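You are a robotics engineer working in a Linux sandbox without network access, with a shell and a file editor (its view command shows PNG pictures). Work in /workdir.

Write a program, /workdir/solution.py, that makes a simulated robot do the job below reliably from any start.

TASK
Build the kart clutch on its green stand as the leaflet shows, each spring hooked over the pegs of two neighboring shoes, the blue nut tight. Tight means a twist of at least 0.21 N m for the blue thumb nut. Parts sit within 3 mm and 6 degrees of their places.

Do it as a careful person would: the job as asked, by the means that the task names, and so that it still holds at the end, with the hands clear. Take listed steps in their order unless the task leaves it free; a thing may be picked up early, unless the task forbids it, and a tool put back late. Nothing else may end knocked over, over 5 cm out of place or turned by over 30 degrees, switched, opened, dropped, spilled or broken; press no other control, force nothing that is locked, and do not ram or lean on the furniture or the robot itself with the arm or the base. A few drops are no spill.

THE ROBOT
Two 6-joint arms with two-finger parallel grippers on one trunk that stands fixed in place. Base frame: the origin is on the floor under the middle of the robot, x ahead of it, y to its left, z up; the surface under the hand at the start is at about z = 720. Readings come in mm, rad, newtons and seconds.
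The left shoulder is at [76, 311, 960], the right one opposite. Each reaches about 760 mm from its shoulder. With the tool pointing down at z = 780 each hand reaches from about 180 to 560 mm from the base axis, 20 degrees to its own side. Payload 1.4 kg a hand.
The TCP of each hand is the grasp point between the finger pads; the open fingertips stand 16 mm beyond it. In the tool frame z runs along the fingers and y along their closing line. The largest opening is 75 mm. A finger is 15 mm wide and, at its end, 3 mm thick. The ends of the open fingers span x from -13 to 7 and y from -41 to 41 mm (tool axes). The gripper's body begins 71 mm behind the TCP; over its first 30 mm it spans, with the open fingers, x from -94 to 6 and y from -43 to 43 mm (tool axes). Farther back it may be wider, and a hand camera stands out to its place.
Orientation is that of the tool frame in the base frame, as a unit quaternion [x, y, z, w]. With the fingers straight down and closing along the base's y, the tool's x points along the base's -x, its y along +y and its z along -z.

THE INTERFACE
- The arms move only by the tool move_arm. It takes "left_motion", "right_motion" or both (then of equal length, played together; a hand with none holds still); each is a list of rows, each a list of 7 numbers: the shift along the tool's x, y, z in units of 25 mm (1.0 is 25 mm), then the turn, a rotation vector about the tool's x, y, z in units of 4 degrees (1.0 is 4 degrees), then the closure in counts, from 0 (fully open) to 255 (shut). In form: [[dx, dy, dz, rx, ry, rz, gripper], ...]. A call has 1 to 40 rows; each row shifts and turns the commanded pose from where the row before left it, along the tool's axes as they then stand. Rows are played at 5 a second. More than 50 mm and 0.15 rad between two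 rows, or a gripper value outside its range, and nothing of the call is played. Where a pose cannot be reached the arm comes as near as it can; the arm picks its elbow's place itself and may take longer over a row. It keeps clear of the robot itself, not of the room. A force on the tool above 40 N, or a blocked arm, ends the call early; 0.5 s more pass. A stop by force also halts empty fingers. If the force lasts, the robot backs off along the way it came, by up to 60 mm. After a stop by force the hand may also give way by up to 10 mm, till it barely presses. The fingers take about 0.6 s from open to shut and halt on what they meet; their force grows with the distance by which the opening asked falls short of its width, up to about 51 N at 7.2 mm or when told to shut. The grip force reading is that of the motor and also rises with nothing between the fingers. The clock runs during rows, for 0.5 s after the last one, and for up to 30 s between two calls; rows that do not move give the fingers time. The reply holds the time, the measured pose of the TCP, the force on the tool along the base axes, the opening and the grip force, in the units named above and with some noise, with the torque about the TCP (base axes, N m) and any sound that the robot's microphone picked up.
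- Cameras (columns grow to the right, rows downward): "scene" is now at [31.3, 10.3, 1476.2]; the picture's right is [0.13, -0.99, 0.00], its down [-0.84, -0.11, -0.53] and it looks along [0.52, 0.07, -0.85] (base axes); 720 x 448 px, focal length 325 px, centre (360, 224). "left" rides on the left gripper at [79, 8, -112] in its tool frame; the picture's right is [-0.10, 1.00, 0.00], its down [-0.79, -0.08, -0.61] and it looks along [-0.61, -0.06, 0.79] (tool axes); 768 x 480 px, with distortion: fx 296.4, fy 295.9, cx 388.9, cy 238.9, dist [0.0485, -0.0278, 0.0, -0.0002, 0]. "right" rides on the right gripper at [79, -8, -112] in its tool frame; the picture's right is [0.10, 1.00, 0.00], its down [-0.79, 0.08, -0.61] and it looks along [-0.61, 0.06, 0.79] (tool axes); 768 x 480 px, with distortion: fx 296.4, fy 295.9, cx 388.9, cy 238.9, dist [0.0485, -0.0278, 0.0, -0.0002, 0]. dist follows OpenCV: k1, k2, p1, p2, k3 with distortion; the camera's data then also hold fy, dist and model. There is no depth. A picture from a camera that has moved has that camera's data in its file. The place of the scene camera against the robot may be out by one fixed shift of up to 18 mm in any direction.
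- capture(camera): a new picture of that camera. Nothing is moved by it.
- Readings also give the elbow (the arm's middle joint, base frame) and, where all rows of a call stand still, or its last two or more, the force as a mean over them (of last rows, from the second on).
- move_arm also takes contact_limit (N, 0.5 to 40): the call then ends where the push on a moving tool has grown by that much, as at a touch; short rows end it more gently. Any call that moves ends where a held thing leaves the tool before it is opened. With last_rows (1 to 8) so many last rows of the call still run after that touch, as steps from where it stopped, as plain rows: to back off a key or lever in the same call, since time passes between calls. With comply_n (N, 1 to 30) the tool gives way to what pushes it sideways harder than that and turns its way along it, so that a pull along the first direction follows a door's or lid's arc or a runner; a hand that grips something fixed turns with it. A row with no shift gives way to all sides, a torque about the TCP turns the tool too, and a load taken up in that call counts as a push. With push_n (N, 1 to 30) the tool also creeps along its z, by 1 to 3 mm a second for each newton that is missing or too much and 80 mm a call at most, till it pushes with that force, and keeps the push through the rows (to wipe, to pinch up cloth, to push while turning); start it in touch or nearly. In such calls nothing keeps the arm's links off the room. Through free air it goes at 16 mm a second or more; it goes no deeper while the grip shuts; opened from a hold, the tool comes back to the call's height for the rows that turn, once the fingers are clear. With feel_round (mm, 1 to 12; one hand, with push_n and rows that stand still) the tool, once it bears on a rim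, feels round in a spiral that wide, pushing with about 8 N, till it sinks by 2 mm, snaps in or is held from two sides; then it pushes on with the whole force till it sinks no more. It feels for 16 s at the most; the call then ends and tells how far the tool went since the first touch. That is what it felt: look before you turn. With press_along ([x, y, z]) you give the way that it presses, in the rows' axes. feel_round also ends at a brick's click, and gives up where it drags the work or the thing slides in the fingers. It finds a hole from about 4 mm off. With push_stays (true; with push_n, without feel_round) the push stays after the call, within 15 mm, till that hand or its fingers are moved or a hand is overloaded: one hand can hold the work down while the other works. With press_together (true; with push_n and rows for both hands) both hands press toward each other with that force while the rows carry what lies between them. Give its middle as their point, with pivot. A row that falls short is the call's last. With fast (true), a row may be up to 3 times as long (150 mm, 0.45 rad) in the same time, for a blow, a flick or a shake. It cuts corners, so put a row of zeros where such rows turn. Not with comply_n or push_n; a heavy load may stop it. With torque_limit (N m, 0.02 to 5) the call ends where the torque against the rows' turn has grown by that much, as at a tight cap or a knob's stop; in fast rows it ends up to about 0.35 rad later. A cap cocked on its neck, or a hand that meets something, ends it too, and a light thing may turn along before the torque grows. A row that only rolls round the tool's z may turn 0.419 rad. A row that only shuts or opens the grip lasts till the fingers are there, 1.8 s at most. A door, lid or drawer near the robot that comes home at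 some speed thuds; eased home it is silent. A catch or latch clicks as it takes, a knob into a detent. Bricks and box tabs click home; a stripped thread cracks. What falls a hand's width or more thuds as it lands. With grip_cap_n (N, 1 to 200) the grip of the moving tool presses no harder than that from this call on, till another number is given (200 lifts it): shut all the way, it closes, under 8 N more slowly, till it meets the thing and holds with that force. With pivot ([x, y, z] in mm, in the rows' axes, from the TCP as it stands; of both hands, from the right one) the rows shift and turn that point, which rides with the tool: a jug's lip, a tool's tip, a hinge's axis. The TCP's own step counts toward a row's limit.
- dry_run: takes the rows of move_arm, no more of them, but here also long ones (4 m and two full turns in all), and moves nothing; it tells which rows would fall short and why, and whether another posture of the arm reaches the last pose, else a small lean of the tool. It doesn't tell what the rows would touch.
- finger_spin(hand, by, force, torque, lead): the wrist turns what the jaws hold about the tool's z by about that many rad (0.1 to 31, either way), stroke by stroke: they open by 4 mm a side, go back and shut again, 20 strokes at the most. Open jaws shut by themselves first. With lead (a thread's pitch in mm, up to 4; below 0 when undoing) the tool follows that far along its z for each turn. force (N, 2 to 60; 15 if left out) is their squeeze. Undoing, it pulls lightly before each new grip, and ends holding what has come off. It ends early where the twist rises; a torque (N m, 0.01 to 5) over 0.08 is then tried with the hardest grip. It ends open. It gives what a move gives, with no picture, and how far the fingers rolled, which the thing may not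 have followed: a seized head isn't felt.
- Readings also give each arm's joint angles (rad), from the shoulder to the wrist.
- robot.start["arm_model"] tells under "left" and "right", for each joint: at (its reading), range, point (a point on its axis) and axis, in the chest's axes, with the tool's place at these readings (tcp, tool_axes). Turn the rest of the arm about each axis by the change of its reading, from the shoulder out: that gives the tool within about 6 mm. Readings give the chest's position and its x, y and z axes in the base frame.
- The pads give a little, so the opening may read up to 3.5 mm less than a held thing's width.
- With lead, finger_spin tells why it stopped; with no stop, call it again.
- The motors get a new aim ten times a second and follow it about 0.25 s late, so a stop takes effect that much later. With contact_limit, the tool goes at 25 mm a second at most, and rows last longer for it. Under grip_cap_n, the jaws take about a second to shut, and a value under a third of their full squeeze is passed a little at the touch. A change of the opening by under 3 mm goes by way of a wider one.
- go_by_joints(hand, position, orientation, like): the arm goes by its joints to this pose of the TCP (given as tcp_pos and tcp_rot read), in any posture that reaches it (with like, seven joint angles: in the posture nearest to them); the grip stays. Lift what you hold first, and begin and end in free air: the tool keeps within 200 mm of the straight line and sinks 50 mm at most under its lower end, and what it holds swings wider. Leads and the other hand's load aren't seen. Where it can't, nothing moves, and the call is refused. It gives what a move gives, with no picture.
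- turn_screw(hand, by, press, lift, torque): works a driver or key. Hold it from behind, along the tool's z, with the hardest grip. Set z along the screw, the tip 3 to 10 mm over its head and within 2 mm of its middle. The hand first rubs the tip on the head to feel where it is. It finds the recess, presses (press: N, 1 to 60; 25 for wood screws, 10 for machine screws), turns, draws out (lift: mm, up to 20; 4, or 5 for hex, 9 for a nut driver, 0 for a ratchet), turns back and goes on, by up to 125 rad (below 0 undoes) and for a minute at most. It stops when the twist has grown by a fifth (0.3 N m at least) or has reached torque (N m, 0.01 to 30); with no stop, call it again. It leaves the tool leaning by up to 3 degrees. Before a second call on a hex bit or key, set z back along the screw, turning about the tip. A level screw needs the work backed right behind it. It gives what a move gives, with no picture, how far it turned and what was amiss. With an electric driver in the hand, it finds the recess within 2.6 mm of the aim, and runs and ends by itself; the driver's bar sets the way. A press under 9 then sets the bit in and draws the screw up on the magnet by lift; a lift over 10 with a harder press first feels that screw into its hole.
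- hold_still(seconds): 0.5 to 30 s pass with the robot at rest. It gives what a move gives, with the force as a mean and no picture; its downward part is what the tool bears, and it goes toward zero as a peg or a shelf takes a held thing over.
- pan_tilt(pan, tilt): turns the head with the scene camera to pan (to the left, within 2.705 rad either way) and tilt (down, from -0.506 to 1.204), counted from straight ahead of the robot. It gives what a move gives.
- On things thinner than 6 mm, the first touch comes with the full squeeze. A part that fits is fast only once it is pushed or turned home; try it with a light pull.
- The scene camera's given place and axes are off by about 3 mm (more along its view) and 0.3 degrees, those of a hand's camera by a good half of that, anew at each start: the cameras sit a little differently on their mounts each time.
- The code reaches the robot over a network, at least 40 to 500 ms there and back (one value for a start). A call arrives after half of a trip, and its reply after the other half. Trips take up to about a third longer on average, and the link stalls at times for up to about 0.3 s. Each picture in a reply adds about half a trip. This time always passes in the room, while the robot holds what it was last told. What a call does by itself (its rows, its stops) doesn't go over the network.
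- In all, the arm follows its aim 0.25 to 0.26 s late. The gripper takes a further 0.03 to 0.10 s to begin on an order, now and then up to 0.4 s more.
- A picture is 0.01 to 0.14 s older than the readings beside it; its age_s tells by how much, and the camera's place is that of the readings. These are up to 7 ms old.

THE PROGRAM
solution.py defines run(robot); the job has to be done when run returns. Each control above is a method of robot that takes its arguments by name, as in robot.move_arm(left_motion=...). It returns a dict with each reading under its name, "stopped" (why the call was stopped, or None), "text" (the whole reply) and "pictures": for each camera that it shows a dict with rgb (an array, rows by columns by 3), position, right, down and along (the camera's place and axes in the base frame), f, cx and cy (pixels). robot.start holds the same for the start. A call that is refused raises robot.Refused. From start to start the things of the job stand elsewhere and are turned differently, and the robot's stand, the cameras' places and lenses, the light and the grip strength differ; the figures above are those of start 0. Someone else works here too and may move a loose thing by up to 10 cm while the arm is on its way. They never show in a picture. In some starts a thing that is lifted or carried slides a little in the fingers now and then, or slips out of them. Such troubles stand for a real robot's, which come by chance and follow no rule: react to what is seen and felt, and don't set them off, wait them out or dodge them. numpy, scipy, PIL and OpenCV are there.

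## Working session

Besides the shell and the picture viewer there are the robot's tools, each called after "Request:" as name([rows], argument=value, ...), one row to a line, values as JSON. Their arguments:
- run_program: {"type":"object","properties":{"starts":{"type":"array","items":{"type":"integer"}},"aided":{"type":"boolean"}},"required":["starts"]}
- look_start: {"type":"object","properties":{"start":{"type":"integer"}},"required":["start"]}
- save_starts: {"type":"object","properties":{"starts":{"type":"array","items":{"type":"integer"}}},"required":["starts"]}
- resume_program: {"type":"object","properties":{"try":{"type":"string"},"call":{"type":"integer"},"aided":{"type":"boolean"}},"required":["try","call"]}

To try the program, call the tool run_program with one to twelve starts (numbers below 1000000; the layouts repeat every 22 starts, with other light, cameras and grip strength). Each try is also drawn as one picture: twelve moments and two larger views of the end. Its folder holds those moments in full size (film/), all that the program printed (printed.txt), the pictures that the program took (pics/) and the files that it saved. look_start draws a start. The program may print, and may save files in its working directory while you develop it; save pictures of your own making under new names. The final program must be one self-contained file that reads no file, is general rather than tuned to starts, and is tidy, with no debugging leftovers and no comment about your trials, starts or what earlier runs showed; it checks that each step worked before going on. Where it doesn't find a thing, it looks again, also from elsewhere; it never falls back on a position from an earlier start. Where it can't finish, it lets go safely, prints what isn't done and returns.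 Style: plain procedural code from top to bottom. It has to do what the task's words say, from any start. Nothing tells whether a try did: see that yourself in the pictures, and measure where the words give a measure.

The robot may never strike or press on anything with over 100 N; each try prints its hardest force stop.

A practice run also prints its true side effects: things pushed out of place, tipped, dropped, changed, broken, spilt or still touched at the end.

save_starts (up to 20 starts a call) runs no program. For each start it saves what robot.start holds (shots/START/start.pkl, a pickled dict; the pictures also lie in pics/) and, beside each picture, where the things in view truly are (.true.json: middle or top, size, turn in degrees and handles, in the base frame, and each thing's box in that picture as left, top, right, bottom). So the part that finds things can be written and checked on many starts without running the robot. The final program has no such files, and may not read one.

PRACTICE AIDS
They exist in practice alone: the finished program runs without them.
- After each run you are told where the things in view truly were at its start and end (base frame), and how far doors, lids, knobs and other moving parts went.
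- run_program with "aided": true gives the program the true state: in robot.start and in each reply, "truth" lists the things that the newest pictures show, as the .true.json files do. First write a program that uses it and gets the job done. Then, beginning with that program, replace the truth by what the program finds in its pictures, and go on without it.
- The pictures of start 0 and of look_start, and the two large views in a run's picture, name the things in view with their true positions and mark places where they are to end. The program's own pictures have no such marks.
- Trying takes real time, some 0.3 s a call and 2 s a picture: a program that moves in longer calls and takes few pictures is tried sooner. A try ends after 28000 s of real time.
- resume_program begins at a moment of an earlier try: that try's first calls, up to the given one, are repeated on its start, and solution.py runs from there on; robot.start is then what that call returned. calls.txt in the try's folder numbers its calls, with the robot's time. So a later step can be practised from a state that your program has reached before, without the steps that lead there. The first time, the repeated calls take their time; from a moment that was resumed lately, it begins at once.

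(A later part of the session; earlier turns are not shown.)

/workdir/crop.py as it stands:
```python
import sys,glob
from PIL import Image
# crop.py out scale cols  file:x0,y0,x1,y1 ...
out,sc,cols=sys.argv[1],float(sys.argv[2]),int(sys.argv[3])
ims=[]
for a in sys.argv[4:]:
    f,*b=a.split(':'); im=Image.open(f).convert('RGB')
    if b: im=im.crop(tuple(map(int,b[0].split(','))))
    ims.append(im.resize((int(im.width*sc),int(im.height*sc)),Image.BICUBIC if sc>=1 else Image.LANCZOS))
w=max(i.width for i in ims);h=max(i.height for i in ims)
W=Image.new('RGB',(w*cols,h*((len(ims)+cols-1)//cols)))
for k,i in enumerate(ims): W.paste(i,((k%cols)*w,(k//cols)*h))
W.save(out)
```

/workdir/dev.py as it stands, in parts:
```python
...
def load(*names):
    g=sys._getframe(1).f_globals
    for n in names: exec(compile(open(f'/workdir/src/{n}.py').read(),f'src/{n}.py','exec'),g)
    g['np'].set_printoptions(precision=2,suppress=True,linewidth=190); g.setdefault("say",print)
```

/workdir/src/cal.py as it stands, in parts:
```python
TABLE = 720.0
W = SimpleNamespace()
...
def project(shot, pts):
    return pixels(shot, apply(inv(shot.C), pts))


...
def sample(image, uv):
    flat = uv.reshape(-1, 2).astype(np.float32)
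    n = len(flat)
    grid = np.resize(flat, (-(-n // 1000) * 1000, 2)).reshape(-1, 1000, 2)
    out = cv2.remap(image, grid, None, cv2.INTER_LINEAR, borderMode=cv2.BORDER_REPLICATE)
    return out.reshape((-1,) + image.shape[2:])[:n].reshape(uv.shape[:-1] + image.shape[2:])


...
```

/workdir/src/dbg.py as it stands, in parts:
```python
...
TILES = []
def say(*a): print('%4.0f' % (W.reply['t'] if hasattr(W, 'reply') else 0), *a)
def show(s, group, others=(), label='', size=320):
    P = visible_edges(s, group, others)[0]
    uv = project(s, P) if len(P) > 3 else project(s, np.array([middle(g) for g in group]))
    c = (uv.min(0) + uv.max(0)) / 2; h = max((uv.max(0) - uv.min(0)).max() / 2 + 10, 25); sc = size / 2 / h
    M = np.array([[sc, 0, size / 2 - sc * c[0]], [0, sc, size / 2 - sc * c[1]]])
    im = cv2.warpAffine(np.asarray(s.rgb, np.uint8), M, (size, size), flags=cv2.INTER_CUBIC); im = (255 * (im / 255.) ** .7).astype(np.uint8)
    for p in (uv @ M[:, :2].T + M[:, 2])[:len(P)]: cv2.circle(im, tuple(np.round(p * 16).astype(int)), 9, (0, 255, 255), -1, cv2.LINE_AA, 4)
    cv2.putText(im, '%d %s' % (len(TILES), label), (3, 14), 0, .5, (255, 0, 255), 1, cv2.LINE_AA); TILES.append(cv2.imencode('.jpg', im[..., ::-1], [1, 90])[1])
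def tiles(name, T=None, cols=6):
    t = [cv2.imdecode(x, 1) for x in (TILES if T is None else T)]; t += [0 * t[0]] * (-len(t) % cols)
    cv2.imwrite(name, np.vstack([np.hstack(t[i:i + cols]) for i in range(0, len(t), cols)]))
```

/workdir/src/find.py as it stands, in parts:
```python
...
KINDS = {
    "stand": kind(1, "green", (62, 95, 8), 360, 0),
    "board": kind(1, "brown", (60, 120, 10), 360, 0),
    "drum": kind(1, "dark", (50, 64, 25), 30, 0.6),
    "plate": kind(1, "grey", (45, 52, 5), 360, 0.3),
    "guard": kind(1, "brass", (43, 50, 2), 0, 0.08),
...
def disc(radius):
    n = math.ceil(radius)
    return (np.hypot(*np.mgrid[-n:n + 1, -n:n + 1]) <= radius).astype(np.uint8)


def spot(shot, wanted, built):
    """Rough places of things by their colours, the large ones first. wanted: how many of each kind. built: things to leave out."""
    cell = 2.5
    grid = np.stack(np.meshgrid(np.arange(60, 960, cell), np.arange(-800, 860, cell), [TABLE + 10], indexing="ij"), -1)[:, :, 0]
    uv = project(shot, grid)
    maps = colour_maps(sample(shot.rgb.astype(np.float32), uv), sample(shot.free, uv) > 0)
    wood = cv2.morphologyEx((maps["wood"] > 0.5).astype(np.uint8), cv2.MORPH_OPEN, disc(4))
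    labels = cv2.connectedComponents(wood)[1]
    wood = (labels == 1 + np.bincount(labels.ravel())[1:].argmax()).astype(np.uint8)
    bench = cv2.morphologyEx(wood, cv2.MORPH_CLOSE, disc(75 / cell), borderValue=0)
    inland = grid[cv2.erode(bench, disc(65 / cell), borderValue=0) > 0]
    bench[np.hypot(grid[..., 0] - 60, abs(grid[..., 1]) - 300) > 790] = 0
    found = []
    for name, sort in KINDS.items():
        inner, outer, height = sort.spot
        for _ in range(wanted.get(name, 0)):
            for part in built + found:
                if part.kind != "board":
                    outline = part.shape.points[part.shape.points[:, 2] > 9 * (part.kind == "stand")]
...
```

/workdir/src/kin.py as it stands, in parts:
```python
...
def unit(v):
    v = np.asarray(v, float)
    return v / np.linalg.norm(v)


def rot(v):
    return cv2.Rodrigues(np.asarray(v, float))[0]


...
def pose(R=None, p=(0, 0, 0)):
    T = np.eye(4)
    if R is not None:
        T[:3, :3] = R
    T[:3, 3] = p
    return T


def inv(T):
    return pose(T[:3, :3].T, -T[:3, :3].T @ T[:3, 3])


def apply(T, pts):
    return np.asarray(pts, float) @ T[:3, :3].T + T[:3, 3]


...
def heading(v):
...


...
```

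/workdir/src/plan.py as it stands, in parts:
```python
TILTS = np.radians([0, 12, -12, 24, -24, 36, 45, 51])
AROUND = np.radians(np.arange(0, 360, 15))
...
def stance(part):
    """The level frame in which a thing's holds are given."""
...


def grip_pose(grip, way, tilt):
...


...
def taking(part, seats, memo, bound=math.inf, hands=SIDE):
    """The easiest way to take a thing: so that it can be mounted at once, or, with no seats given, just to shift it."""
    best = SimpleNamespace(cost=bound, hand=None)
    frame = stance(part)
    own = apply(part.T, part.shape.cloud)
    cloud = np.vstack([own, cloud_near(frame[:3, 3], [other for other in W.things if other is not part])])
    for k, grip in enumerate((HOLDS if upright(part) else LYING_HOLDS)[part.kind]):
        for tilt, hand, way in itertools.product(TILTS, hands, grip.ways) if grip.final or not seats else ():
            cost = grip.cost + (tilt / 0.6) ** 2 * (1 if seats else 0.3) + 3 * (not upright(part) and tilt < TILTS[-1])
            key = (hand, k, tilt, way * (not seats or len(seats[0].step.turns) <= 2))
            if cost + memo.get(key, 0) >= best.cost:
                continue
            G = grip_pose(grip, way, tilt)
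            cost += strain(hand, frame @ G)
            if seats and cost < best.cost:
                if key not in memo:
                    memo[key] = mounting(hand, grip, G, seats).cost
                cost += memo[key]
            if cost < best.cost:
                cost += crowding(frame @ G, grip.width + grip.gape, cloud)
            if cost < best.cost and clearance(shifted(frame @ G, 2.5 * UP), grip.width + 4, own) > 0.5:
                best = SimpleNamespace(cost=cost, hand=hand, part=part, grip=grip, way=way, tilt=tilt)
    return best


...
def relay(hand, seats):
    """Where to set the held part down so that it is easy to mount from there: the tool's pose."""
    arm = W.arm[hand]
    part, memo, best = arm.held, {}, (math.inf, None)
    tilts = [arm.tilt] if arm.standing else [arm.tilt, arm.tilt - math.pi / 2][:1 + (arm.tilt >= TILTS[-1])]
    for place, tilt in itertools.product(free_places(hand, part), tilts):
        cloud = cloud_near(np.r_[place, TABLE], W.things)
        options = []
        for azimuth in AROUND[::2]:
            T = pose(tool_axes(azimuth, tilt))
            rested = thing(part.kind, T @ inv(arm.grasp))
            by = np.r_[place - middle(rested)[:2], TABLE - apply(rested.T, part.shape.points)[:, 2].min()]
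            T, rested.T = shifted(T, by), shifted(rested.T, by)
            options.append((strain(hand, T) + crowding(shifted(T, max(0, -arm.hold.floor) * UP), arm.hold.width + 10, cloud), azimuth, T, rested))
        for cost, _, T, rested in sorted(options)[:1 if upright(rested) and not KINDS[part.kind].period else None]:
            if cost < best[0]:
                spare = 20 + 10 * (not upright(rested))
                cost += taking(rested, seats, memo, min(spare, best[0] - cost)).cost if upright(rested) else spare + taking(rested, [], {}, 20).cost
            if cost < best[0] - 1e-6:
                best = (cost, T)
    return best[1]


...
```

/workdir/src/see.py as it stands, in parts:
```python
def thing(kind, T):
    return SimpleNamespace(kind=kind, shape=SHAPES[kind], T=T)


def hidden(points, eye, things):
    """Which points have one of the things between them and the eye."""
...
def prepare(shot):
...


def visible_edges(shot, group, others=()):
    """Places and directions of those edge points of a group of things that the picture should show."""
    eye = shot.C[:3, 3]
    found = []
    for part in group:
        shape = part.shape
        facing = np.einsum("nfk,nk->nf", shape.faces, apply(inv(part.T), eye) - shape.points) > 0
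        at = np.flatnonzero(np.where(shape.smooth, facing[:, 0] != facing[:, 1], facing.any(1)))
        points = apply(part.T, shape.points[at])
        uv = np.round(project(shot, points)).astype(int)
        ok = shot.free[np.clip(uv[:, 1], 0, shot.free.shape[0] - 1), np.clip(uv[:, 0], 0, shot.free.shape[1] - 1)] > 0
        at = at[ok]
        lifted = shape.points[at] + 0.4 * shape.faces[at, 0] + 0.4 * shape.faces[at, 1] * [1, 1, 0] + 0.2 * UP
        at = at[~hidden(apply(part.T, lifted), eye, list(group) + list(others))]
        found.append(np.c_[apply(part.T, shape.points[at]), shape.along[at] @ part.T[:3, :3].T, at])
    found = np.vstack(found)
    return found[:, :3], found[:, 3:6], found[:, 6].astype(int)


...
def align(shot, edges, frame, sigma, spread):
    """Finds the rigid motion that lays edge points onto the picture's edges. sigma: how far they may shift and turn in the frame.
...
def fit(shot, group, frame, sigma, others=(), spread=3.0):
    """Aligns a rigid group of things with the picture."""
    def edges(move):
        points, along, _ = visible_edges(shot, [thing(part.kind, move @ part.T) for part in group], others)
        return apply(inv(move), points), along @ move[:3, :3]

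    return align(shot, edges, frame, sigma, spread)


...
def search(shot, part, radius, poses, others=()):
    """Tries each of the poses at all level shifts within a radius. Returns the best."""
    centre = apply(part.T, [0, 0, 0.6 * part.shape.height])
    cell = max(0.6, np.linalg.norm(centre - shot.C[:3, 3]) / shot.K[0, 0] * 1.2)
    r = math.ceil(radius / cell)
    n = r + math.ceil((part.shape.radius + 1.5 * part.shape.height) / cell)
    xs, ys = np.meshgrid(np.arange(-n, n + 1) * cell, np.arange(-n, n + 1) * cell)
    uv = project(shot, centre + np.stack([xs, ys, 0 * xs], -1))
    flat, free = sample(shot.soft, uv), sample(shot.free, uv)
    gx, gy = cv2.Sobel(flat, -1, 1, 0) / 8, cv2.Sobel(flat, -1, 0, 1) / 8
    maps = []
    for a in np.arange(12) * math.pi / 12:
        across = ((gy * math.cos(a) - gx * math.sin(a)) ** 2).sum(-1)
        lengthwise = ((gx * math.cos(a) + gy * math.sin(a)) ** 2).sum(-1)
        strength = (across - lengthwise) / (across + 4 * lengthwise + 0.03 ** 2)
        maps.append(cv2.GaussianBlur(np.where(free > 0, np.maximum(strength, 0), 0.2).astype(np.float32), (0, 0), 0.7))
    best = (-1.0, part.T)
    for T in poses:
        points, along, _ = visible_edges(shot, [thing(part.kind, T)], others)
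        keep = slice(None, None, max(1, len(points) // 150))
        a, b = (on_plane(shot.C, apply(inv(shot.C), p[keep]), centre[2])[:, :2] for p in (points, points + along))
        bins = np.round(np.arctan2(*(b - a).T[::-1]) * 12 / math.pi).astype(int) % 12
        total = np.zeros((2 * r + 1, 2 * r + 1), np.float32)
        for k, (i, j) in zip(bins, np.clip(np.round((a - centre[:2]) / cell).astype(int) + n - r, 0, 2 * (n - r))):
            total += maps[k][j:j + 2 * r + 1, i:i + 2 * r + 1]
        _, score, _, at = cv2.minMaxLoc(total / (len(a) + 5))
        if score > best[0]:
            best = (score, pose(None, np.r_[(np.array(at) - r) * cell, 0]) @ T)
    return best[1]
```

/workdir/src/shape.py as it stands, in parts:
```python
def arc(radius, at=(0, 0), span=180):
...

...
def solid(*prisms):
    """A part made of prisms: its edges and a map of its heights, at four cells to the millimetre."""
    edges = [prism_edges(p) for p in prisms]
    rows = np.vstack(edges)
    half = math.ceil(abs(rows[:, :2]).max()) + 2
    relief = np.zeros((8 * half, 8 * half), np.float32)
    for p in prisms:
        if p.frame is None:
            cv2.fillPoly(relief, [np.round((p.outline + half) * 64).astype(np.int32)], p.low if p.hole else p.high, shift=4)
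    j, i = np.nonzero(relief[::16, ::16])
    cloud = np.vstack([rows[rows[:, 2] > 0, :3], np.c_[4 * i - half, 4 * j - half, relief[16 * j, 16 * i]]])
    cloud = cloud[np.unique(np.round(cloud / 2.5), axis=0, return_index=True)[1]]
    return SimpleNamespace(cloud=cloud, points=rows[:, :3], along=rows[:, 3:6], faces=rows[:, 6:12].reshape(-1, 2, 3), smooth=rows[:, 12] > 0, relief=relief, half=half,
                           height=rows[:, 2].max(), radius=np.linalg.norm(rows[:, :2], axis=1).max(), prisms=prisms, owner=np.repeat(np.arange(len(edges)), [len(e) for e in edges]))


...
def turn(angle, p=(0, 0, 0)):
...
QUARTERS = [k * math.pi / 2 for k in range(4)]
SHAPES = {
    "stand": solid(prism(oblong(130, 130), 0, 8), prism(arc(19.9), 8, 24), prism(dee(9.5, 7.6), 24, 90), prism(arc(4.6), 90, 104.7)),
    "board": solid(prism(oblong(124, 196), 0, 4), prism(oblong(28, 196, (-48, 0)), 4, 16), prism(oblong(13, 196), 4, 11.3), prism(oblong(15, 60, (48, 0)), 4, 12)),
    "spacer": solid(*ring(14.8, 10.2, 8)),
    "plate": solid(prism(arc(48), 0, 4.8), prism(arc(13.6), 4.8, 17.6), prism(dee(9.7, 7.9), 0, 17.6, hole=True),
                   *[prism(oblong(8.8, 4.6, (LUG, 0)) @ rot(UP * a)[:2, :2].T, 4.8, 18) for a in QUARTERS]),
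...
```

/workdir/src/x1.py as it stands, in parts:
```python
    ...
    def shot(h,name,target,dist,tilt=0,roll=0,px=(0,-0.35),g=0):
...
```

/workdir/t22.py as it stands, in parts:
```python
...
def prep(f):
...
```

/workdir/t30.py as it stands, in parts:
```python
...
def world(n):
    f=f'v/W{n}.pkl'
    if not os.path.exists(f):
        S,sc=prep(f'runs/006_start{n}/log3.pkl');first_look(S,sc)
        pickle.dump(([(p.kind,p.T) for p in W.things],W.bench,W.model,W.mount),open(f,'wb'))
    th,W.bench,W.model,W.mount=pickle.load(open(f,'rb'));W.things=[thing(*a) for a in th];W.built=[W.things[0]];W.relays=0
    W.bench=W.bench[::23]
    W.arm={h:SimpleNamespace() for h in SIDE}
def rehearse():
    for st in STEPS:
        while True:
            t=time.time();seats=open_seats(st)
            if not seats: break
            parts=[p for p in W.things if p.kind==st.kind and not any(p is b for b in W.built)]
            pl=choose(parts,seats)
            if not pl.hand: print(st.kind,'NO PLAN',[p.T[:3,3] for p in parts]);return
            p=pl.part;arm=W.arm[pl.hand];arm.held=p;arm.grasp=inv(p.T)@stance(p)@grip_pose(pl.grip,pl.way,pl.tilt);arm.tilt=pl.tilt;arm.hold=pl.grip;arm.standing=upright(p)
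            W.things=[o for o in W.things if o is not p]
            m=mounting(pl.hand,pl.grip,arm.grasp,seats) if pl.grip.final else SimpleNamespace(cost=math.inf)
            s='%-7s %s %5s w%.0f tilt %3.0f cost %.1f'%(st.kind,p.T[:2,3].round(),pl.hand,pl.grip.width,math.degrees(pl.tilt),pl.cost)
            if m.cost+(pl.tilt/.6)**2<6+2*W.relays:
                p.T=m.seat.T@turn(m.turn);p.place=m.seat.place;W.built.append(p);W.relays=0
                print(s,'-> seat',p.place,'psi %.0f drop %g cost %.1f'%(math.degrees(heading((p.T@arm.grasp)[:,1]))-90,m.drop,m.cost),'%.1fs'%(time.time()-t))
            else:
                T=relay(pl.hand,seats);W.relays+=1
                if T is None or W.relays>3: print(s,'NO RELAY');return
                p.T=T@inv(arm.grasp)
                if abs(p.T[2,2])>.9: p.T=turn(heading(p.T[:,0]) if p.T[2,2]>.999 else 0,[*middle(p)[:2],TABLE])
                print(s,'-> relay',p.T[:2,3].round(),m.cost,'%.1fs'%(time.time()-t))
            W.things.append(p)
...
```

```bash
cd /workdir; python3 - <<'E'
import re
s=open('src/shape.py').read()
s=s.replace("""    return SimpleNamespace(cloud=cloud, points""","""    cloud = cloud[np.argsort(-cloud[:, 2], kind="stable")]
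    tops = cloud[np.unique(np.round(cloud[:, :2] / 12), axis=0, return_index=True)[1]]
    return SimpleNamespace(cloud=cloud, tops=tops, points""")
open('src/shape.py','w').write(s)
s=open('src/see.py').read()
s=s.replace("return SimpleNamespace(kind=kind, shape=SHAPES[kind], T=T)","return SimpleNamespace(kind=kind, shape=SHAPES[kind], T=T, sure=False)")
open('src/see.py','w').write(s)
E
cat > src/know.py <<'E'
def at_height(xy, z):
    return np.c_[xy, np.full(len(xy), z)]


def middle(part):
    return apply(part.T, [0, 0, part.shape.height / 2])


def upright(part):
    return part.T[2, 2] > 0.9


def without(things, *some):
    return [part for part in things if not any(part is other for other in some)]


def neighbours(part, within):
    return [other for other in without(W.things, part) if np.linalg.norm(middle(other)[:2] - middle(part)[:2]) < within + other.shape.radius]


def ground(xy):
    """The height of what a small thing would rest on at these places: the bench, the board with its ribs, the stand's base."""
    heights = np.zeros(len(xy))
    for base in W.things:
        if base.kind in ("board", "stand"):
            cell = np.clip(np.round((apply(inv(base.T), at_height(xy, TABLE))[:, :2] + base.shape.half) * 4).astype(int), 0, 8 * base.shape.half - 1)
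            heights = np.maximum(heights, base.shape.relief[cell[:, 1], cell[:, 0]])
    return TABLE + heights


def stances(part, floor):
    """The poses in which a thing may rest at about its place, a list for each way to rest."""
    centre = np.r_[middle(part)[:2], floor]
    period = KINDS[part.kind].period
    ways = [[turn(a, centre) for a in np.arange(0, period or 1e-3, min(0.26, 4 / part.shape.radius))]]
    if part.kind in ("weight", "bush"):
        ways.append([turn(a, centre) @ pose(rot([0, math.pi / 2, 0]), [-part.shape.height / 2, 0, part.shape.radius]) for a in np.arange(0, math.pi, 0.2)])
    return ways


def refit(shot, part, others, shift=3.0, height=0.6):
    """A resting thing's pose fitted to a picture, and how well that agrees."""
    spin = 0.1 if KINDS[part.kind].period or not upright(part) else 1e-4
    move, agree = fit(shot, [part], pose(None, middle(part)), [shift, shift, height, 1e-3, 1e-3, spin], others)
    return move @ part.T, agree


def track(shot, part, radius):
    """Follows a thing whose way of resting is known to where a picture shows it. Tells whether it was there."""
    others = neighbours(part, part.shape.radius + 40)
    T, agree = refit(shot, thing(part.kind, search(shot, part, radius, [part.T], others) if radius else part.T), others)
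    show(shot, [thing(part.kind, T)], others, "track %s %.2f" % (part.kind, agree))  #D
    if agree > 0.4:
        part.T = T
    return agree > 0.4


def locate(shots, part, radius):
    """Finds out how a thing rests near its place: it is sought in the first picture and checked in the others."""
    others = neighbours(part, part.shape.radius + 40)
    small, centre = part.shape.radius < 25, middle(part)[:2]
    floors = np.unique(ground(np.vstack([arc(radius + 5, centre), arc(radius / 2, centre), centre]))) if small else [TABLE]
    best = (part.T, 0.0)
    for floor in [z for z in floors if z < TABLE + 20]:
        for poses in stances(part, floor):
            found = thing(part.kind, search(shots[0], thing(part.kind, poses[0]), radius, poses, others))
            found.T, agree = refit(shots[0], found, others)
            agree = np.mean([agree] + [refit(shot, found, others, 2.0)[1] for shot in shots[1:]]) * (1 if upright(found) else 0.9)
            points = apply(found.T, part.shape.points)
            foot = points[points[:, 2] < points[:, 2].min() + 1, :2]
            if small and ground(np.vstack([foot, foot.mean(0)])).max() != floor:
                agree *= 0.75
            if agree > best[1]:
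                best = (found.T, agree)
    show(shots[0], [thing(part.kind, best[0])], others, "%s %.2f" % (part.kind, best[1]))  #D
    part.sure = best[1] > 0.36
    if part.sure:
        part.T = best[0]


def flat_side(shot, part):
    """For each quarter turn of the stand or the plate, how well the picture agrees with the flat of its shaft or bore."""
    scores = []
    for a in QUARTERS:
        trial = thing(part.kind, part.T @ turn(a))
        points, along, at = visible_edges(shot, [trial])
        top = (part.shape.owner[at] == 2) & (part.shape.points[at, 2] == part.shape.prisms[2].high)
        agree = 0.0
        if top.sum() > 15:
            agree = align(shot, lambda move: (points[top], along[top]), pose(None, points[top].mean(0)), [0.4, 0.4, 0.3, 1e-3, 1e-3, 0.01], 1.2)[1]
        scores.append(agree)
        show(shot, [trial], (), "flat %.2f" % agree, around=part.shape.prisms[2].high)  #D
    return np.array(scores)


def best_views(shots, part):
    """The picture that shows a thing whole and largest, and the best one from another side."""
    def worth(shot):
        uv = np.round(project(shot, at_height(arc(part.shape.radius + 20, middle(part)[:2]), TABLE + 10))).astype(int)
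        seen = shot.free[np.clip(uv[:, 1], 0, 479), np.clip(uv[:, 0], 0, 767)].mean() * ~hidden(middle(part)[None], shot.C[:3, 3], without(W.things, part))[0]
        offset = shot.C[:3, 3] - middle(part)
        return seen ** 3 * offset[2] / (offset @ offset)

    first, *rest = sorted(shots, key=worth, reverse=True)
    way = unit(first.C[:3, 3] - middle(part))
    return [first] + [shot for shot in rest if worth(shot) > 0.3 * worth(first) and unit(shot.C[:3, 3] - middle(part)) @ way < 0.9][:1]


def first_look(shots, scene):
    """Finds all things in the scene picture, measures them in the hands' pictures, and lines the scene camera up with these."""
    wanted = {name: sort.count for name, sort in KINDS.items()}
    W.things, pairs = spot(scene, wanted, [])[0], []
    for part in W.things:
        if part.kind in ("stand", "drum", "plate", "guard", "nut", "spacer"):
            rough = middle(part)[:2]
            locate(best_views(shots, part)[:1], part, 45)
            pairs += [(rough, middle(part)[:2])] * bool(part.sure)
    A = cv2.estimateAffinePartial2D(*np.float32(pairs).transpose(1, 0, 2).copy(), ransacReprojThreshold=8)[0] if len(pairs) > 2 else None
    if A is not None:
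        eye = scene.C[:3, 3]
        target = np.r_[A @ np.r_[eye[:2], 1], TABLE + (eye[2] - TABLE) * math.hypot(*A[:, 0])]
        W.head = turn(heading(A[:, 0]), target) @ pose(None, -eye)
        scene.C = W.head @ scene.C
        say("head", target - eye, math.degrees(heading(A[:, 0])), [round(float(np.linalg.norm(A @ np.r_[a, 1] - b)), 1) for a, b in pairs])  #D
    W.things, W.bench = spot(scene, wanted, [])
    for part in W.things:
        locate(best_views(shots, part), part, 30 if part.kind == "board" else 12)
E
python3 - <<'E'
s=open('/workdir/src/find.py').read()
s=s.replace("inland = grid[cv2.erode(bench, disc(65 / cell), borderValue=0) > 0]","inland = grid[::6, ::6][cv2.erode(bench, disc(65 / cell), borderValue=0)[::6, ::6] > 0]")
open('/workdir/src/find.py','w').write(s)
s=open('/workdir/src/dbg.py').read()
s=s.replace("size=320):","size=320, around=None):").replace("    c = (uv.min(0)","    box = uv if around is None else project(s, apply(group[0].T, at_height(arc(14), around)))\n    c = (box.min(0)").replace("+ uv.max(0)) / 2; h = max((uv.max(0) - uv.min(0))","+ box.max(0)) / 2; h = max((box.max(0) - box.min(0))")
open('/workdir/src/dbg.py','w').write(s)
s=open('/workdir/t30.py').read()
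s=s.replace("    W.bench=W.bench[::23]\n","").replace("first_look(S,sc)\n","t=time.time();first_look(S,sc);print('look',time.time()-t,[(p.kind,p.T[:3,3].round()) for p in W.things if not p.sure or not upright(p) or abs(p.T[2,3]-720)>2.5]);tiles(f'v/first{n}.png',TILES[-21:],7)\n")
s=s.replace("p=pl.part;arm=","p=pl.part\n            if not upright(p) and p.T[:3,2]@(stance(p)@grip_pose(pl.grip,pl.way,pl.tilt))[:3,2]>0: p.T=p.T@pose(rot([math.pi,0,0]),[0,0,p.shape.height])\n            arm=")
open('/workdir/t30.py','w').write(s)
E
rm v/W*.pkl; (python3 t30.py 2 5 11 > v/o1.txt 2>&1 &) ; python3 t30.py 1 14 17 > v/o2.txt 2>&1; sleep 15; cat v/o1.txt v/o2.txt | grep -v "mount" | awk '/seat/ && $0 !~ /cost [3-9]\./ {next} {print}'
```

```text
   0 head [-20.37  -2.38  -0.51] -1.3078431438399654 [4.4, 1.8, 2.0, 1.8, 3.5, 1.1]
look 31.720097541809082 [('spring', array([ 538., -243.,  720.])), ('spring', array([ 488., -240.,  720.])), ('spring', array([ 438., -239.,  720.])), ('spring', array([ 387., -239.,  720.])), ('washer', array([ 462., -288.,  720.])), ('weight', array([ 540., -292.,  724.]))]
== 2 [444.99  94.62 721.95]
shoe    [ 424. -108.]  left w30 tilt  24 cost 3.0 -> seat 0 psi -1 drop 0 cost 2.1 0.1s
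weight  [ 626. -105.] right w9 tilt  36 cost 3.0 -> seat 0 psi 89 drop 6 cost 1.8 0.4s
spring NO PLAN [array([ 537.81, -242.5 ,  720.  ]), array([ 487.8 , -239.79,  720.  ]), array([ 437.73, -239.47,  720.  ]), array([ 387.13, -239.04,  720.  ])]
   0 head [ 5.53 -2.45 -5.59] -0.1780131997025576 [2.3, 1.7, 1.2, 0.7, 0.7, 1.8]
look 29.64939045906067 [('spring', array([ 470., -300.,  720.])), ('spring', array([ 570., -303.,  720.])), ('spring', array([ 520., -300.,  720.])), ('spring', array([ 420., -301.,  720.])), ('washer', array([ 494., -349.,  720.]))]
== 5 [465.36  46.42 721.95]
shoe    [ 447. -110.]  left w30 tilt  45 cost 3.2 -> seat 1 psi -91 drop 0 cost 0.5 0.1s
shoe    [ 582. -101.] right w3 tilt  24 cost 7.4 -> relay [270. -35.] inf 1.0s
shoe    [270. -35.]  left w30 tilt  24 cost 3.4 -> seat 0 psi -1 drop 0 cost 2.2 0.1s
weight  [ 709. -374.] right w9 tilt  45 cost 3.6 -> seat 0 psi 89 drop 9 cost 1.7 0.4s
spring NO PLAN [array([ 470.17, -300.06,  720.  ]), array([ 570.25, -303.05,  720.  ]), array([ 520.35, -299.66,  720.  ]), array([ 419.76, -300.82,  720.  ])]
   0 head [ 1.85 -3.27 -8.16] 0.9095788851699179 [2.3, 1.7, 0.8, 0.5, 0.8, 2.0]
look 24.872084856033325 [('spring', array([ 485., -241.,  720.])), ('spring', array([ 581., -212.,  720.])), ('spring', array([ 436., -256.,  720.])), ('spring', array([ 533., -228.,  720.])), ('washer', array([ 522., -280.,  720.]))]
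== 11 [462.42  50.25 722.21]
shoe    [600. -91.] right w30 tilt  36 cost 3.8 -> seat 0 psi 1 drop 0 cost 2.3 0.0s
spring NO PLAN [array([ 484.62, -241.46,  720.  ]), array([ 580.78, -212.15,  720.  ]), array([ 436.35, -256.5 ,  720.  ]), array([ 533.2 , -228.25,  720.  ])]
   0 head [-8.08  1.71 -9.62] -2.190222510872119 [2.3, 0.6, 1.2, 0.6, 3.0, 1.7]
look 32.4168655872345 [('spring', array([ 526., -194.,  720.])), ('spring', array([ 575., -206.,  720.])), ('spring', array([ 476., -189.,  720.])), ('spring', array([ 426., -182.,  720.])), ('washer', array([ 493., -240.,  720.])), ('weight', array([ 388., -199.,  724.]))]
== 1 [460.57 136.95 721.25]
shoe    [514. -20.]  left w30 tilt  36 cost 3.6 -> seat 3 psi -2 drop 0 cost 2.1 0.1s
shoe    [ 500. -322.] right w30 tilt   0 cost 4.3 -> relay [285.  -5.] inf 1.1s
weight  [ 388. -199.] right w9 tilt  51 cost 5.0 -> relay [285. -35.] inf 3.6s
spring NO PLAN [array([ 526.2 , -194.39,  720.  ]), array([ 575.01, -206.31,  720.  ]), array([ 476.39, -189.1 ,  720.  ]), array([ 425.94, -181.95,  720.  ])]
   0 head [  1.86   5.69 -16.06] 1.605601809194196 [1.5, 0.9, 1.5, 0.5, 0.5, 0.6]
look 27.726426362991333 [('spring', array([ 477., -364.,  720.])), ('spring', array([ 427., -368.,  720.])), ('spring', array([ 324., -377.,  731.])), ('spring', array([ 378., -375.,  720.])), ('washer', array([ 408., -420.,  720.]))]
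== 14 [450.63  12.07 721.94]
shoe    [575.  88.]  left w30 tilt  36 cost 5.6 -> seat 2 psi -89 drop 0 cost 2.3 0.2s
shoe NO PLAN [array([ 760.53, -294.84,  720.16])]
   0 head [-3.7  -0.76 -9.89] 1.0871223687846936 [3.1, 0.9, 2.2, 0.5, 0.2, 0.6]
look 27.512343645095825 [('spring', array([ 586., -368.,  720.])), ('spring', array([ 636., -374.,  720.])), ('spring', array([ 538., -357.,  720.])), ('spring', array([ 488., -352.,  720.])), ('washer', array([ 554., -410.,  720.])), ('weight', array([ 500., -275.,  724.]))]
== 17 [507.59 -37.63 721.31]
plate   [671.   3.]  left w27 tilt  51 cost 4.9 -> relay [270. -80.] inf 1.9s
shoe    [ 519. -168.] right w30 tilt  24 cost 3.0 -> seat 3 psi 2 drop 0 cost 2.3 0.1s
shoe    [ 671. -220.] right w3 tilt  36 cost 7.6 -> relay [315.  -5.] inf 0.9s
weight  [ 504. -251.] right w9 tilt   0 cost 7.4 -> relay [ 423. -215.] inf 1.9s
weight  [ 447. -215.] right w9 tilt  51 cost 6.8 -> relay [ 423. -215.] inf 2.6s
weight  [ 447. -215.] right w9 tilt  51 cost 8.8 -> relay [ 423. -215.] inf 3.2s
weight  [ 447. -215.] right w9 tilt  51 cost 10.8 NO RELAY
```

```bash
cd /workdir; python3 - <<'E'
s=open('src/know.py').read()
s=s.replace("~hidden(middle(part)[None], shot.C[:3, 3], without(W.things, part))[0]","~hidden(at_height([middle(part)[:2]], TABLE + 18), shot.C[:3, 3], without(W.things, part))[0]")
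open('src/know.py','w').write(s)
s=open('src/plan.py').read()
s=s.replace("36, 45, 51])","36, 45, 51, 57])\nUPEND = math.radians(50)").replace("tilt < TILTS[-1]","tilt < UPEND").replace("arm.tilt >= TILTS[-1]","arm.tilt > UPEND")
open('src/plan.py','w').write(s)
import re,math
far=[];n=None
for l in open('v/list.txt'):
    if not l.startswith(' '): n=l.strip();continue
    x,y,z=eval(re.search(r'\[.*?\]',l).group())
    far.append((round(math.hypot(x-60,abs(y)-300)),n,l.strip()[:60]))
for f in sorted(far)[::-1][:14]+sorted(far)[:5]: print(f)
E
rm v/W*.pkl; (python3 t30.py 2 5 11 > v/o1.txt 2>&1 &) ; python3 t30.py 1 14 17 > v/o2.txt 2>&1; sleep 10; cat v/o1.txt v/o2.txt | grep -v "mount" | awk '/seat/ && $0 !~ /cost [3-9]\./ {next} {print}'
```

```text
(701, '14', 'clutch shoe [761.0, -312.0, 732.0] [32.0, 64.0, 24.0] -24.0 ')
(695, '7', 'brass weight [703.0, -37.0, 732.0] [9.0, 9.0, 25.0] 66.0 0 [')
(683, '18', 'bronze bush [732.0, 421.0, 740.0] [25.0, 25.0, 40.0] -97.0 0')
(680, '12', 'brass weight [677.0, -15.0, 732.0] [9.0, 9.0, 25.0] 92.0 0 [')
(679, '17', 'drive plate [675.0, -13.0, 729.0] [96.0, 96.0, 18.0] -7.0 0 ')
(676, '8', 'clutch shoe [726.0, -184.0, 732.0] [32.0, 64.0, 24.0] 157.0 ')
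(673, '0', 'brass weight [724.0, -192.0, 732.0] [9.0, 9.0, 25.0] 175.0 0')
(666, '16', 'clutch drum [694.0, 95.0, 745.0] [106.0, 106.0, 50.0] -113.0')
(660, '0', 'clutch shoe [670.0, 49.0, 732.0] [32.0, 64.0, 24.0] -151.0 0')
(659, '16', 'clutch shoe [682.0, -82.0, 732.0] [32.0, 64.0, 24.0] -105.0 ')
(659, '13', 'brass weight [687.0, 98.0, 732.0] [9.0, 9.0, 25.0] -6.0 0 [7')
(655, '13', 'brass weight [655.0, 27.0, 732.0] [9.0, 9.0, 25.0] 11.0 0 [7')
(654, '19', 'clutch shoe [663.0, -47.0, 732.0] [32.0, 64.0, 24.0] 146.0 0')
(653, '6', 'brass weight [698.0, -162.0, 732.0] [9.0, 9.0, 25.0] 111.0 0')
(153, '18', 'black spacer [212.0, 283.0, 724.0] [30.0, 30.0, 8.0] -146.0 ')
(163, '15', 'clutch shoe [211.0, -239.0, 732.0] [32.0, 64.0, 24.0] 4.0 0 ')
(178, '18', 'brass weight [229.0, -245.0, 732.0] [9.0, 9.0, 25.0] -162.0 ')
(186, '6', 'drive plate [244.0, 328.0, 729.0] [96.0, 96.0, 18.0] 105.0 0')
(191, '15', 'bronze bush [233.0, 220.0, 740.0] [25.0, 25.0, 40.0] -147.0 ')
   0 head [-20.37  -2.38  -0.51] -1.3078431438399654 [4.4, 1.8, 2.0, 1.8, 3.5, 1.1]
look 28.575143098831177 [('spring', array([ 536., -240.,  732.])), ('spring', array([ 488., -240.,  720.])), ('spring', array([ 436., -238.,  731.])), ('spring', array([ 385., -237.,  731.])), ('washer', array([ 460., -287.,  732.])), ('weight', array([ 540., -292.,  724.]))]
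== 2 [444.99  94.62 721.95]
shoe    [ 424. -108.]  left w30 tilt  24 cost 3.0 -> seat 0 psi -1 drop 0 cost 2.1 0.1s
weight  [ 626. -105.] right w9 tilt  36 cost 3.0 -> seat 0 psi 89 drop 6 cost 1.8 0.7s
spring  [ 436. -238.]  left w7 tilt  51 cost 3.2 -> seat 0 psi -46 drop 0 cost 0.4 0.2s
spring NO PLAN [array([ 487.8 , -239.79,  720.  ])]
   0 head [ 5.53 -2.45 -5.59] -0.1780131997025576 [2.3, 1.7, 1.2, 0.7, 0.7, 1.8]
look 32.457955837249756 [('spring', array([ 467., -300.,  731.])), ('spring', array([ 568., -289.,  731.])), ('spring', array([ 517., -297.,  731.])), ('spring', array([ 417., -299.,  731.])), ('washer', array([ 491., -348.,  732.]))]
== 5 [465.36  46.42 721.95]
shoe    [ 447. -110.]  left w30 tilt  45 cost 3.2 -> seat 1 psi -91 drop 0 cost 0.5 0.2s
shoe    [ 582. -101.] right w3 tilt  24 cost 7.4 -> relay [270. -35.] inf 1.4s
shoe    [270. -35.]  left w30 tilt  24 cost 3.4 -> seat 0 psi -1 drop 0 cost 2.2 0.1s
weight  [ 709. -374.] right w9 tilt  45 cost 3.6 -> seat 0 psi 89 drop 9 cost 1.7 0.6s
spring  [ 568. -289.] right w7 tilt   0 cost 4.7 -> relay [ 360. -125.] inf 1.4s
   0 head [ 1.85 -3.27 -8.16] 0.9095788851699179 [2.3, 1.7, 0.8, 0.5, 0.8, 2.0]
look 33.178723096847534 [('spring', array([ 484., -257.,  731.])), ('spring', array([ 570., -207.,  731.])), ('spring', array([ 434., -258.,  731.])), ('spring', array([ 526., -215.,  731.])), ('washer', array([ 519., -280.,  732.]))]
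== 11 [462.42  50.25 722.21]
shoe    [600. -91.] right w30 tilt  36 cost 3.8 -> seat 0 psi 1 drop 0 cost 2.3 0.1s
spring  [ 570. -207.] right w7 tilt -12 cost 4.8 -> relay [ 360. -125.] inf 1.3s
   0 head [-8.08  1.71 -9.62] -2.190222510872119 [2.3, 0.6, 1.2, 0.6, 3.0, 1.7]
look 30.503119707107544 [('spring', array([ 520., -195.,  732.])), ('spring', array([ 569., -204.,  731.])), ('spring', array([ 471., -187.,  732.])), ('spring', array([ 421., -179.,  731.])), ('washer', array([ 487., -239.,  732.])), ('weight', array([ 388., -199.,  724.]))]
== 1 [460.57 136.95 721.25]
shoe    [514. -20.]  left w30 tilt  36 cost 3.6 -> seat 3 psi -2 drop 0 cost 2.1 0.1s
shoe    [ 500. -322.] right w30 tilt   0 cost 4.3 -> relay [285.  -5.] inf 1.0s
weight  [ 388. -199.] right w9 tilt  51 cost 5.0 -> relay [285. -35.] inf 3.9s
spring  [ 471. -187.]  left w7 tilt  57 cost 3.8 -> seat 3 psi -47 drop 0 cost 0.3 0.2s
spring  [ 520. -195.] right w7 tilt   0 cost 4.4 -> relay [255. -35.] inf 1.9s
   0 head [  1.86   5.69 -16.06] 1.605601809194196 [1.5, 0.9, 1.5, 0.5, 0.5, 0.6]
look 30.04766345024109 [('spring', array([ 473., -360.,  732.])), ('spring', array([ 413., -370.,  724.])), ('spring', array([ 324., -377.,  731.])), ('spring', array([ 373., -371.,  731.])), ('washer', array([ 404., -416.,  732.]))]
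== 14 [450.63  12.07 721.94]
shoe    [575.  88.]  left w30 tilt  36 cost 5.6 -> seat 2 psi -89 drop 0 cost 2.3 0.3s
shoe    [ 761. -295.] right w3 tilt  57 cost 8.1 -> relay [255.  10.] inf 1.2s
spring NO PLAN [array([ 412.75, -369.52,  723.95])]
   0 head [-3.7  -0.76 -9.89] 1.0871223687846936 [3.1, 0.9, 2.2, 0.5, 0.2, 0.6]
look 32.90032482147217 [('spring', array([ 582., -364.,  731.])), ('spring', array([ 631., -372.,  731.])), ('spring', array([ 535., -357.,  731.])), ('spring', array([ 483., -349.,  731.])), ('washer', array([ 550., -408.,  732.])), ('weight', array([ 500., -275.,  724.]))]
== 17 [507.59 -37.63 721.31]
plate   [671.   3.]  left w27 tilt  51 cost 4.9 -> relay [270. -80.] inf 2.3s
shoe    [ 519. -168.] right w30 tilt  24 cost 3.0 -> seat 3 psi 2 drop 0 cost 2.3 0.1s
shoe    [ 671. -220.] right w30 tilt  57 cost 5.6 -> relay [300.  70.] inf 0.6s
weight  [ 504. -251.] right w9 tilt   0 cost 7.4 -> relay [ 423. -215.] inf 2.4s
weight  [ 447. -215.] right w9 tilt  51 cost 6.8 -> relay [ 423. -215.] inf 2.8s
weight  [ 447. -215.] right w9 tilt  51 cost 8.8 -> relay [ 423. -215.] inf 3.0s
weight  [ 447. -215.] right w9 tilt  51 cost 10.8 NO RELAY
```

```bash
cd /workdir; python3 - <<'E'
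import cv2,numpy as np
rows=[]
for n in (5,11,14,2):
    im=cv2.imread(f'v/first{n}.png');t=[im[320*(k//7):320*(k//7+1),320*(k%7):320*(k%7+1)] for k in range(21)]
    rows.append(np.hstack([t[1]]+t[7:11]))
cv2.imwrite('v/a.png',np.vstack(rows))
E
```

```text
(no output)
```

View /workdir/v/a.png

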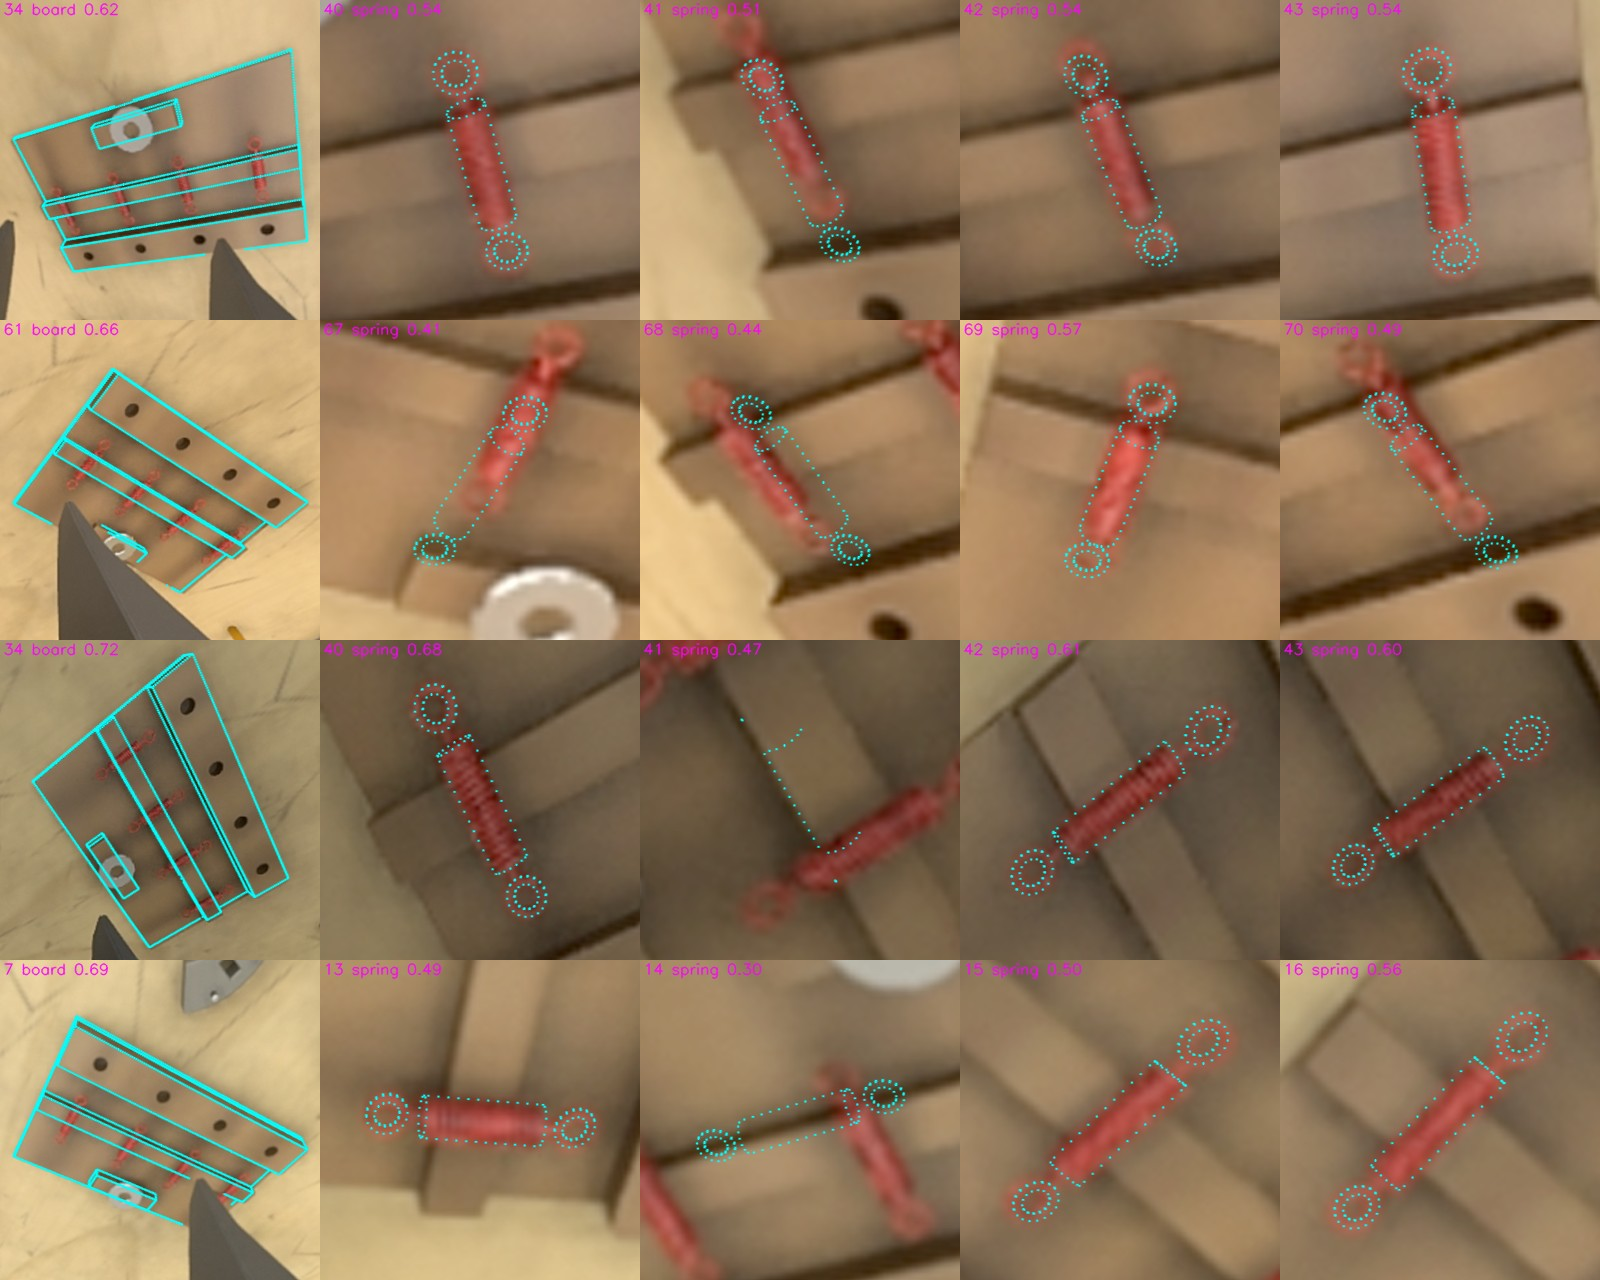

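```bash
cd /workdir; python3 - <<'E'
s=open('src/see.py').read()
s=s.replace("""def visible_edges(""","""def suited(shot, kind):
    \"\"\"The picture as it shows a kind of part best: springs by their redness alone.\"\"\"
    if kind != "spring":
        return shot
    red = (shot.soft[..., 0] - shot.soft[..., 1]) / (shot.soft[..., 0] + shot.soft[..., 1])
    return SimpleNamespace(**{**vars(shot), "soft": np.dstack([red, red]) * 1.5})


def visible_edges(""")
s=s.replace("return align(shot, edges, frame, sigma, spread)","return align(suited(shot, group[0].kind), edges, frame, sigma, spread)")
s=s.replace("flat, free = sample(shot.soft, uv)","flat, free = sample(suited(shot, part.kind).soft, uv)")
s=s.replace("total / (len(a) + 5))","total / (len(a) + 15))")
open('src/see.py','w').write(s)
s=open('src/know.py').read()
s=s.replace("agree *= 0.75","agree *= 0.7")
open('src/know.py','w').write(s)
E
cat > t31.py <<'E'
from t22 import *
import cProfile,pstats
K=[]
for n in sys.argv[1:]:
    f=f'v/S{n}.pkl'
    if not os.path.exists(f):
        S,sc=prep(f'runs/006_start{n}/log3.pkl')
        for s in S+[sc]: del s.soft,s.free
        pickle.dump((S,sc,W.model,W.mount),open(f,'wb'))
    S,sc,W.model,W.mount=pickle.load(open(f,'rb'));[prepare(s) for s in S+[sc]]
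    pr=cProfile.Profile();pr.enable();first_look(S,sc);pr.disable()
    pickle.dump(([(p.kind,p.T) for p in W.things],W.bench,W.model,W.mount),open(f'v/W{n}.pkl','wb'))
    K+=TILES[-21:][7:11]+TILES[-4:]
    print([(p.kind,p.T[:3,3].round()) for p in W.things if not p.sure or not upright(p) or abs(p.T[2,3]-720)>2.5])
tiles(f'v/a{sys.argv[1]}.png',K,8)
pstats.Stats(pr).sort_stats('cumtime').print_stats(14)
E
(python3 t31.py 2 5 11 > v/o1.txt 2>&1 &) ; python3 t31.py 1 14 17 > v/o2.txt 2>&1; sleep 8; grep -v mount v/o1.txt; grep spring v/o2.txt; python3 crop.py v/a.png 0.65 1 v/a2.png v/a1.png
```

```text
   0 head [-20.37  -2.38  -0.51] -1.3078431438399654 [4.4, 1.8, 2.0, 1.8, 3.5, 1.1]
[('spring', array([ 536., -240.,  731.])), ('spring', array([ 486., -240.,  731.])), ('spring', array([ 436., -238.,  731.])), ('spring', array([ 385., -238.,  731.])), ('washer', array([ 460., -287.,  732.])), ('weight', array([ 540., -292.,  724.]))]
   0 head [ 5.53 -2.45 -5.59] -0.1780131997025576 [2.3, 1.7, 1.2, 0.7, 0.7, 1.8]
[('spring', array([ 467., -300.,  731.])), ('spring', array([ 566., -301.,  731.])), ('spring', array([ 517., -301.,  731.])), ('spring', array([ 417., -300.,  731.])), ('washer', array([ 491., -348.,  732.]))]
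   0 head [ 1.85 -3.27 -8.16] 0.9095788851699179 [2.3, 1.7, 0.8, 0.5, 0.8, 2.0]
[('spring', array([ 481., -242.,  732.])), ('spring', array([ 577., -213.,  731.])), ('spring', array([ 434., -257.,  731.])), ('spring', array([ 529., -227.,  731.])), ('washer', array([ 519., -280.,  732.]))]
         3431070 function calls (3431067 primitive calls) in 32.445 seconds

   Ordered by: cumulative time
   List reduced from 295 to 14 due to restriction <14>

   ncalls  tottime  percall  cumtime  percall filename:lineno(function)
        1    0.002    0.002   32.445   32.445 src/know.py:109(first_look)
     2738    8.320    0.003   17.353    0.006 src/see.py:5(hidden)
       27    0.008    0.000   16.737    0.620 src/know.py:58(locate)
       27    0.009    0.000   12.014    0.445 src/know.py:96(best_views)
     1404    0.124    0.000   11.997    0.009 src/know.py:98(worth)
       39    2.371    0.061   11.474    0.294 src/see.py:131(search)
     1334    0.697    0.001    8.549    0.006 src/see.py:49(visible_edges)
       72    0.002    0.000    4.269    0.059 src/know.py:41(refit)
       72    0.001    0.000    4.264    0.059 src/see.py:108(fit)
       72    0.261    0.004    4.214    0.059 src/see.py:86(align)
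     2547    0.008    0.000    4.067    0.002 {built-in method builtins.sorted}
   211259    4.046    0.000    4.046    0.000 {method 'reduce' of 'numpy.ufunc' objects}
        2    0.807    0.403    3.689    1.845 src/find.py:51(spot)


[('spring', array([ 520., -195.,  731.])), ('spring', array([ 569., -205.,  731.])), ('spring', array([ 471., -186.,  731.])), ('spring', array([ 421., -178.,  731.])), ('washer', array([ 487., -239.,  732.])), ('weight', array([ 388., -199.,  724.]))]
[('spring', array([ 473., -361.,  731.])), ('spring', array([ 423., -366.,  731.])), ('spring', array([ 324., -377.,  731.])), ('spring', array([ 373., -372.,  731.])), ('washer', array([ 404., -416.,  732.]))]
[('spring', array([ 582., -365.,  731.])), ('spring', array([ 631., -373.,  731.])), ('spring', array([ 532., -357.,  731.])), ('spring', array([ 483., -349.,  731.])), ('washer', array([ 550., -408.,  732.])), ('weight', array([ 500., -275.,  724.]))]
```

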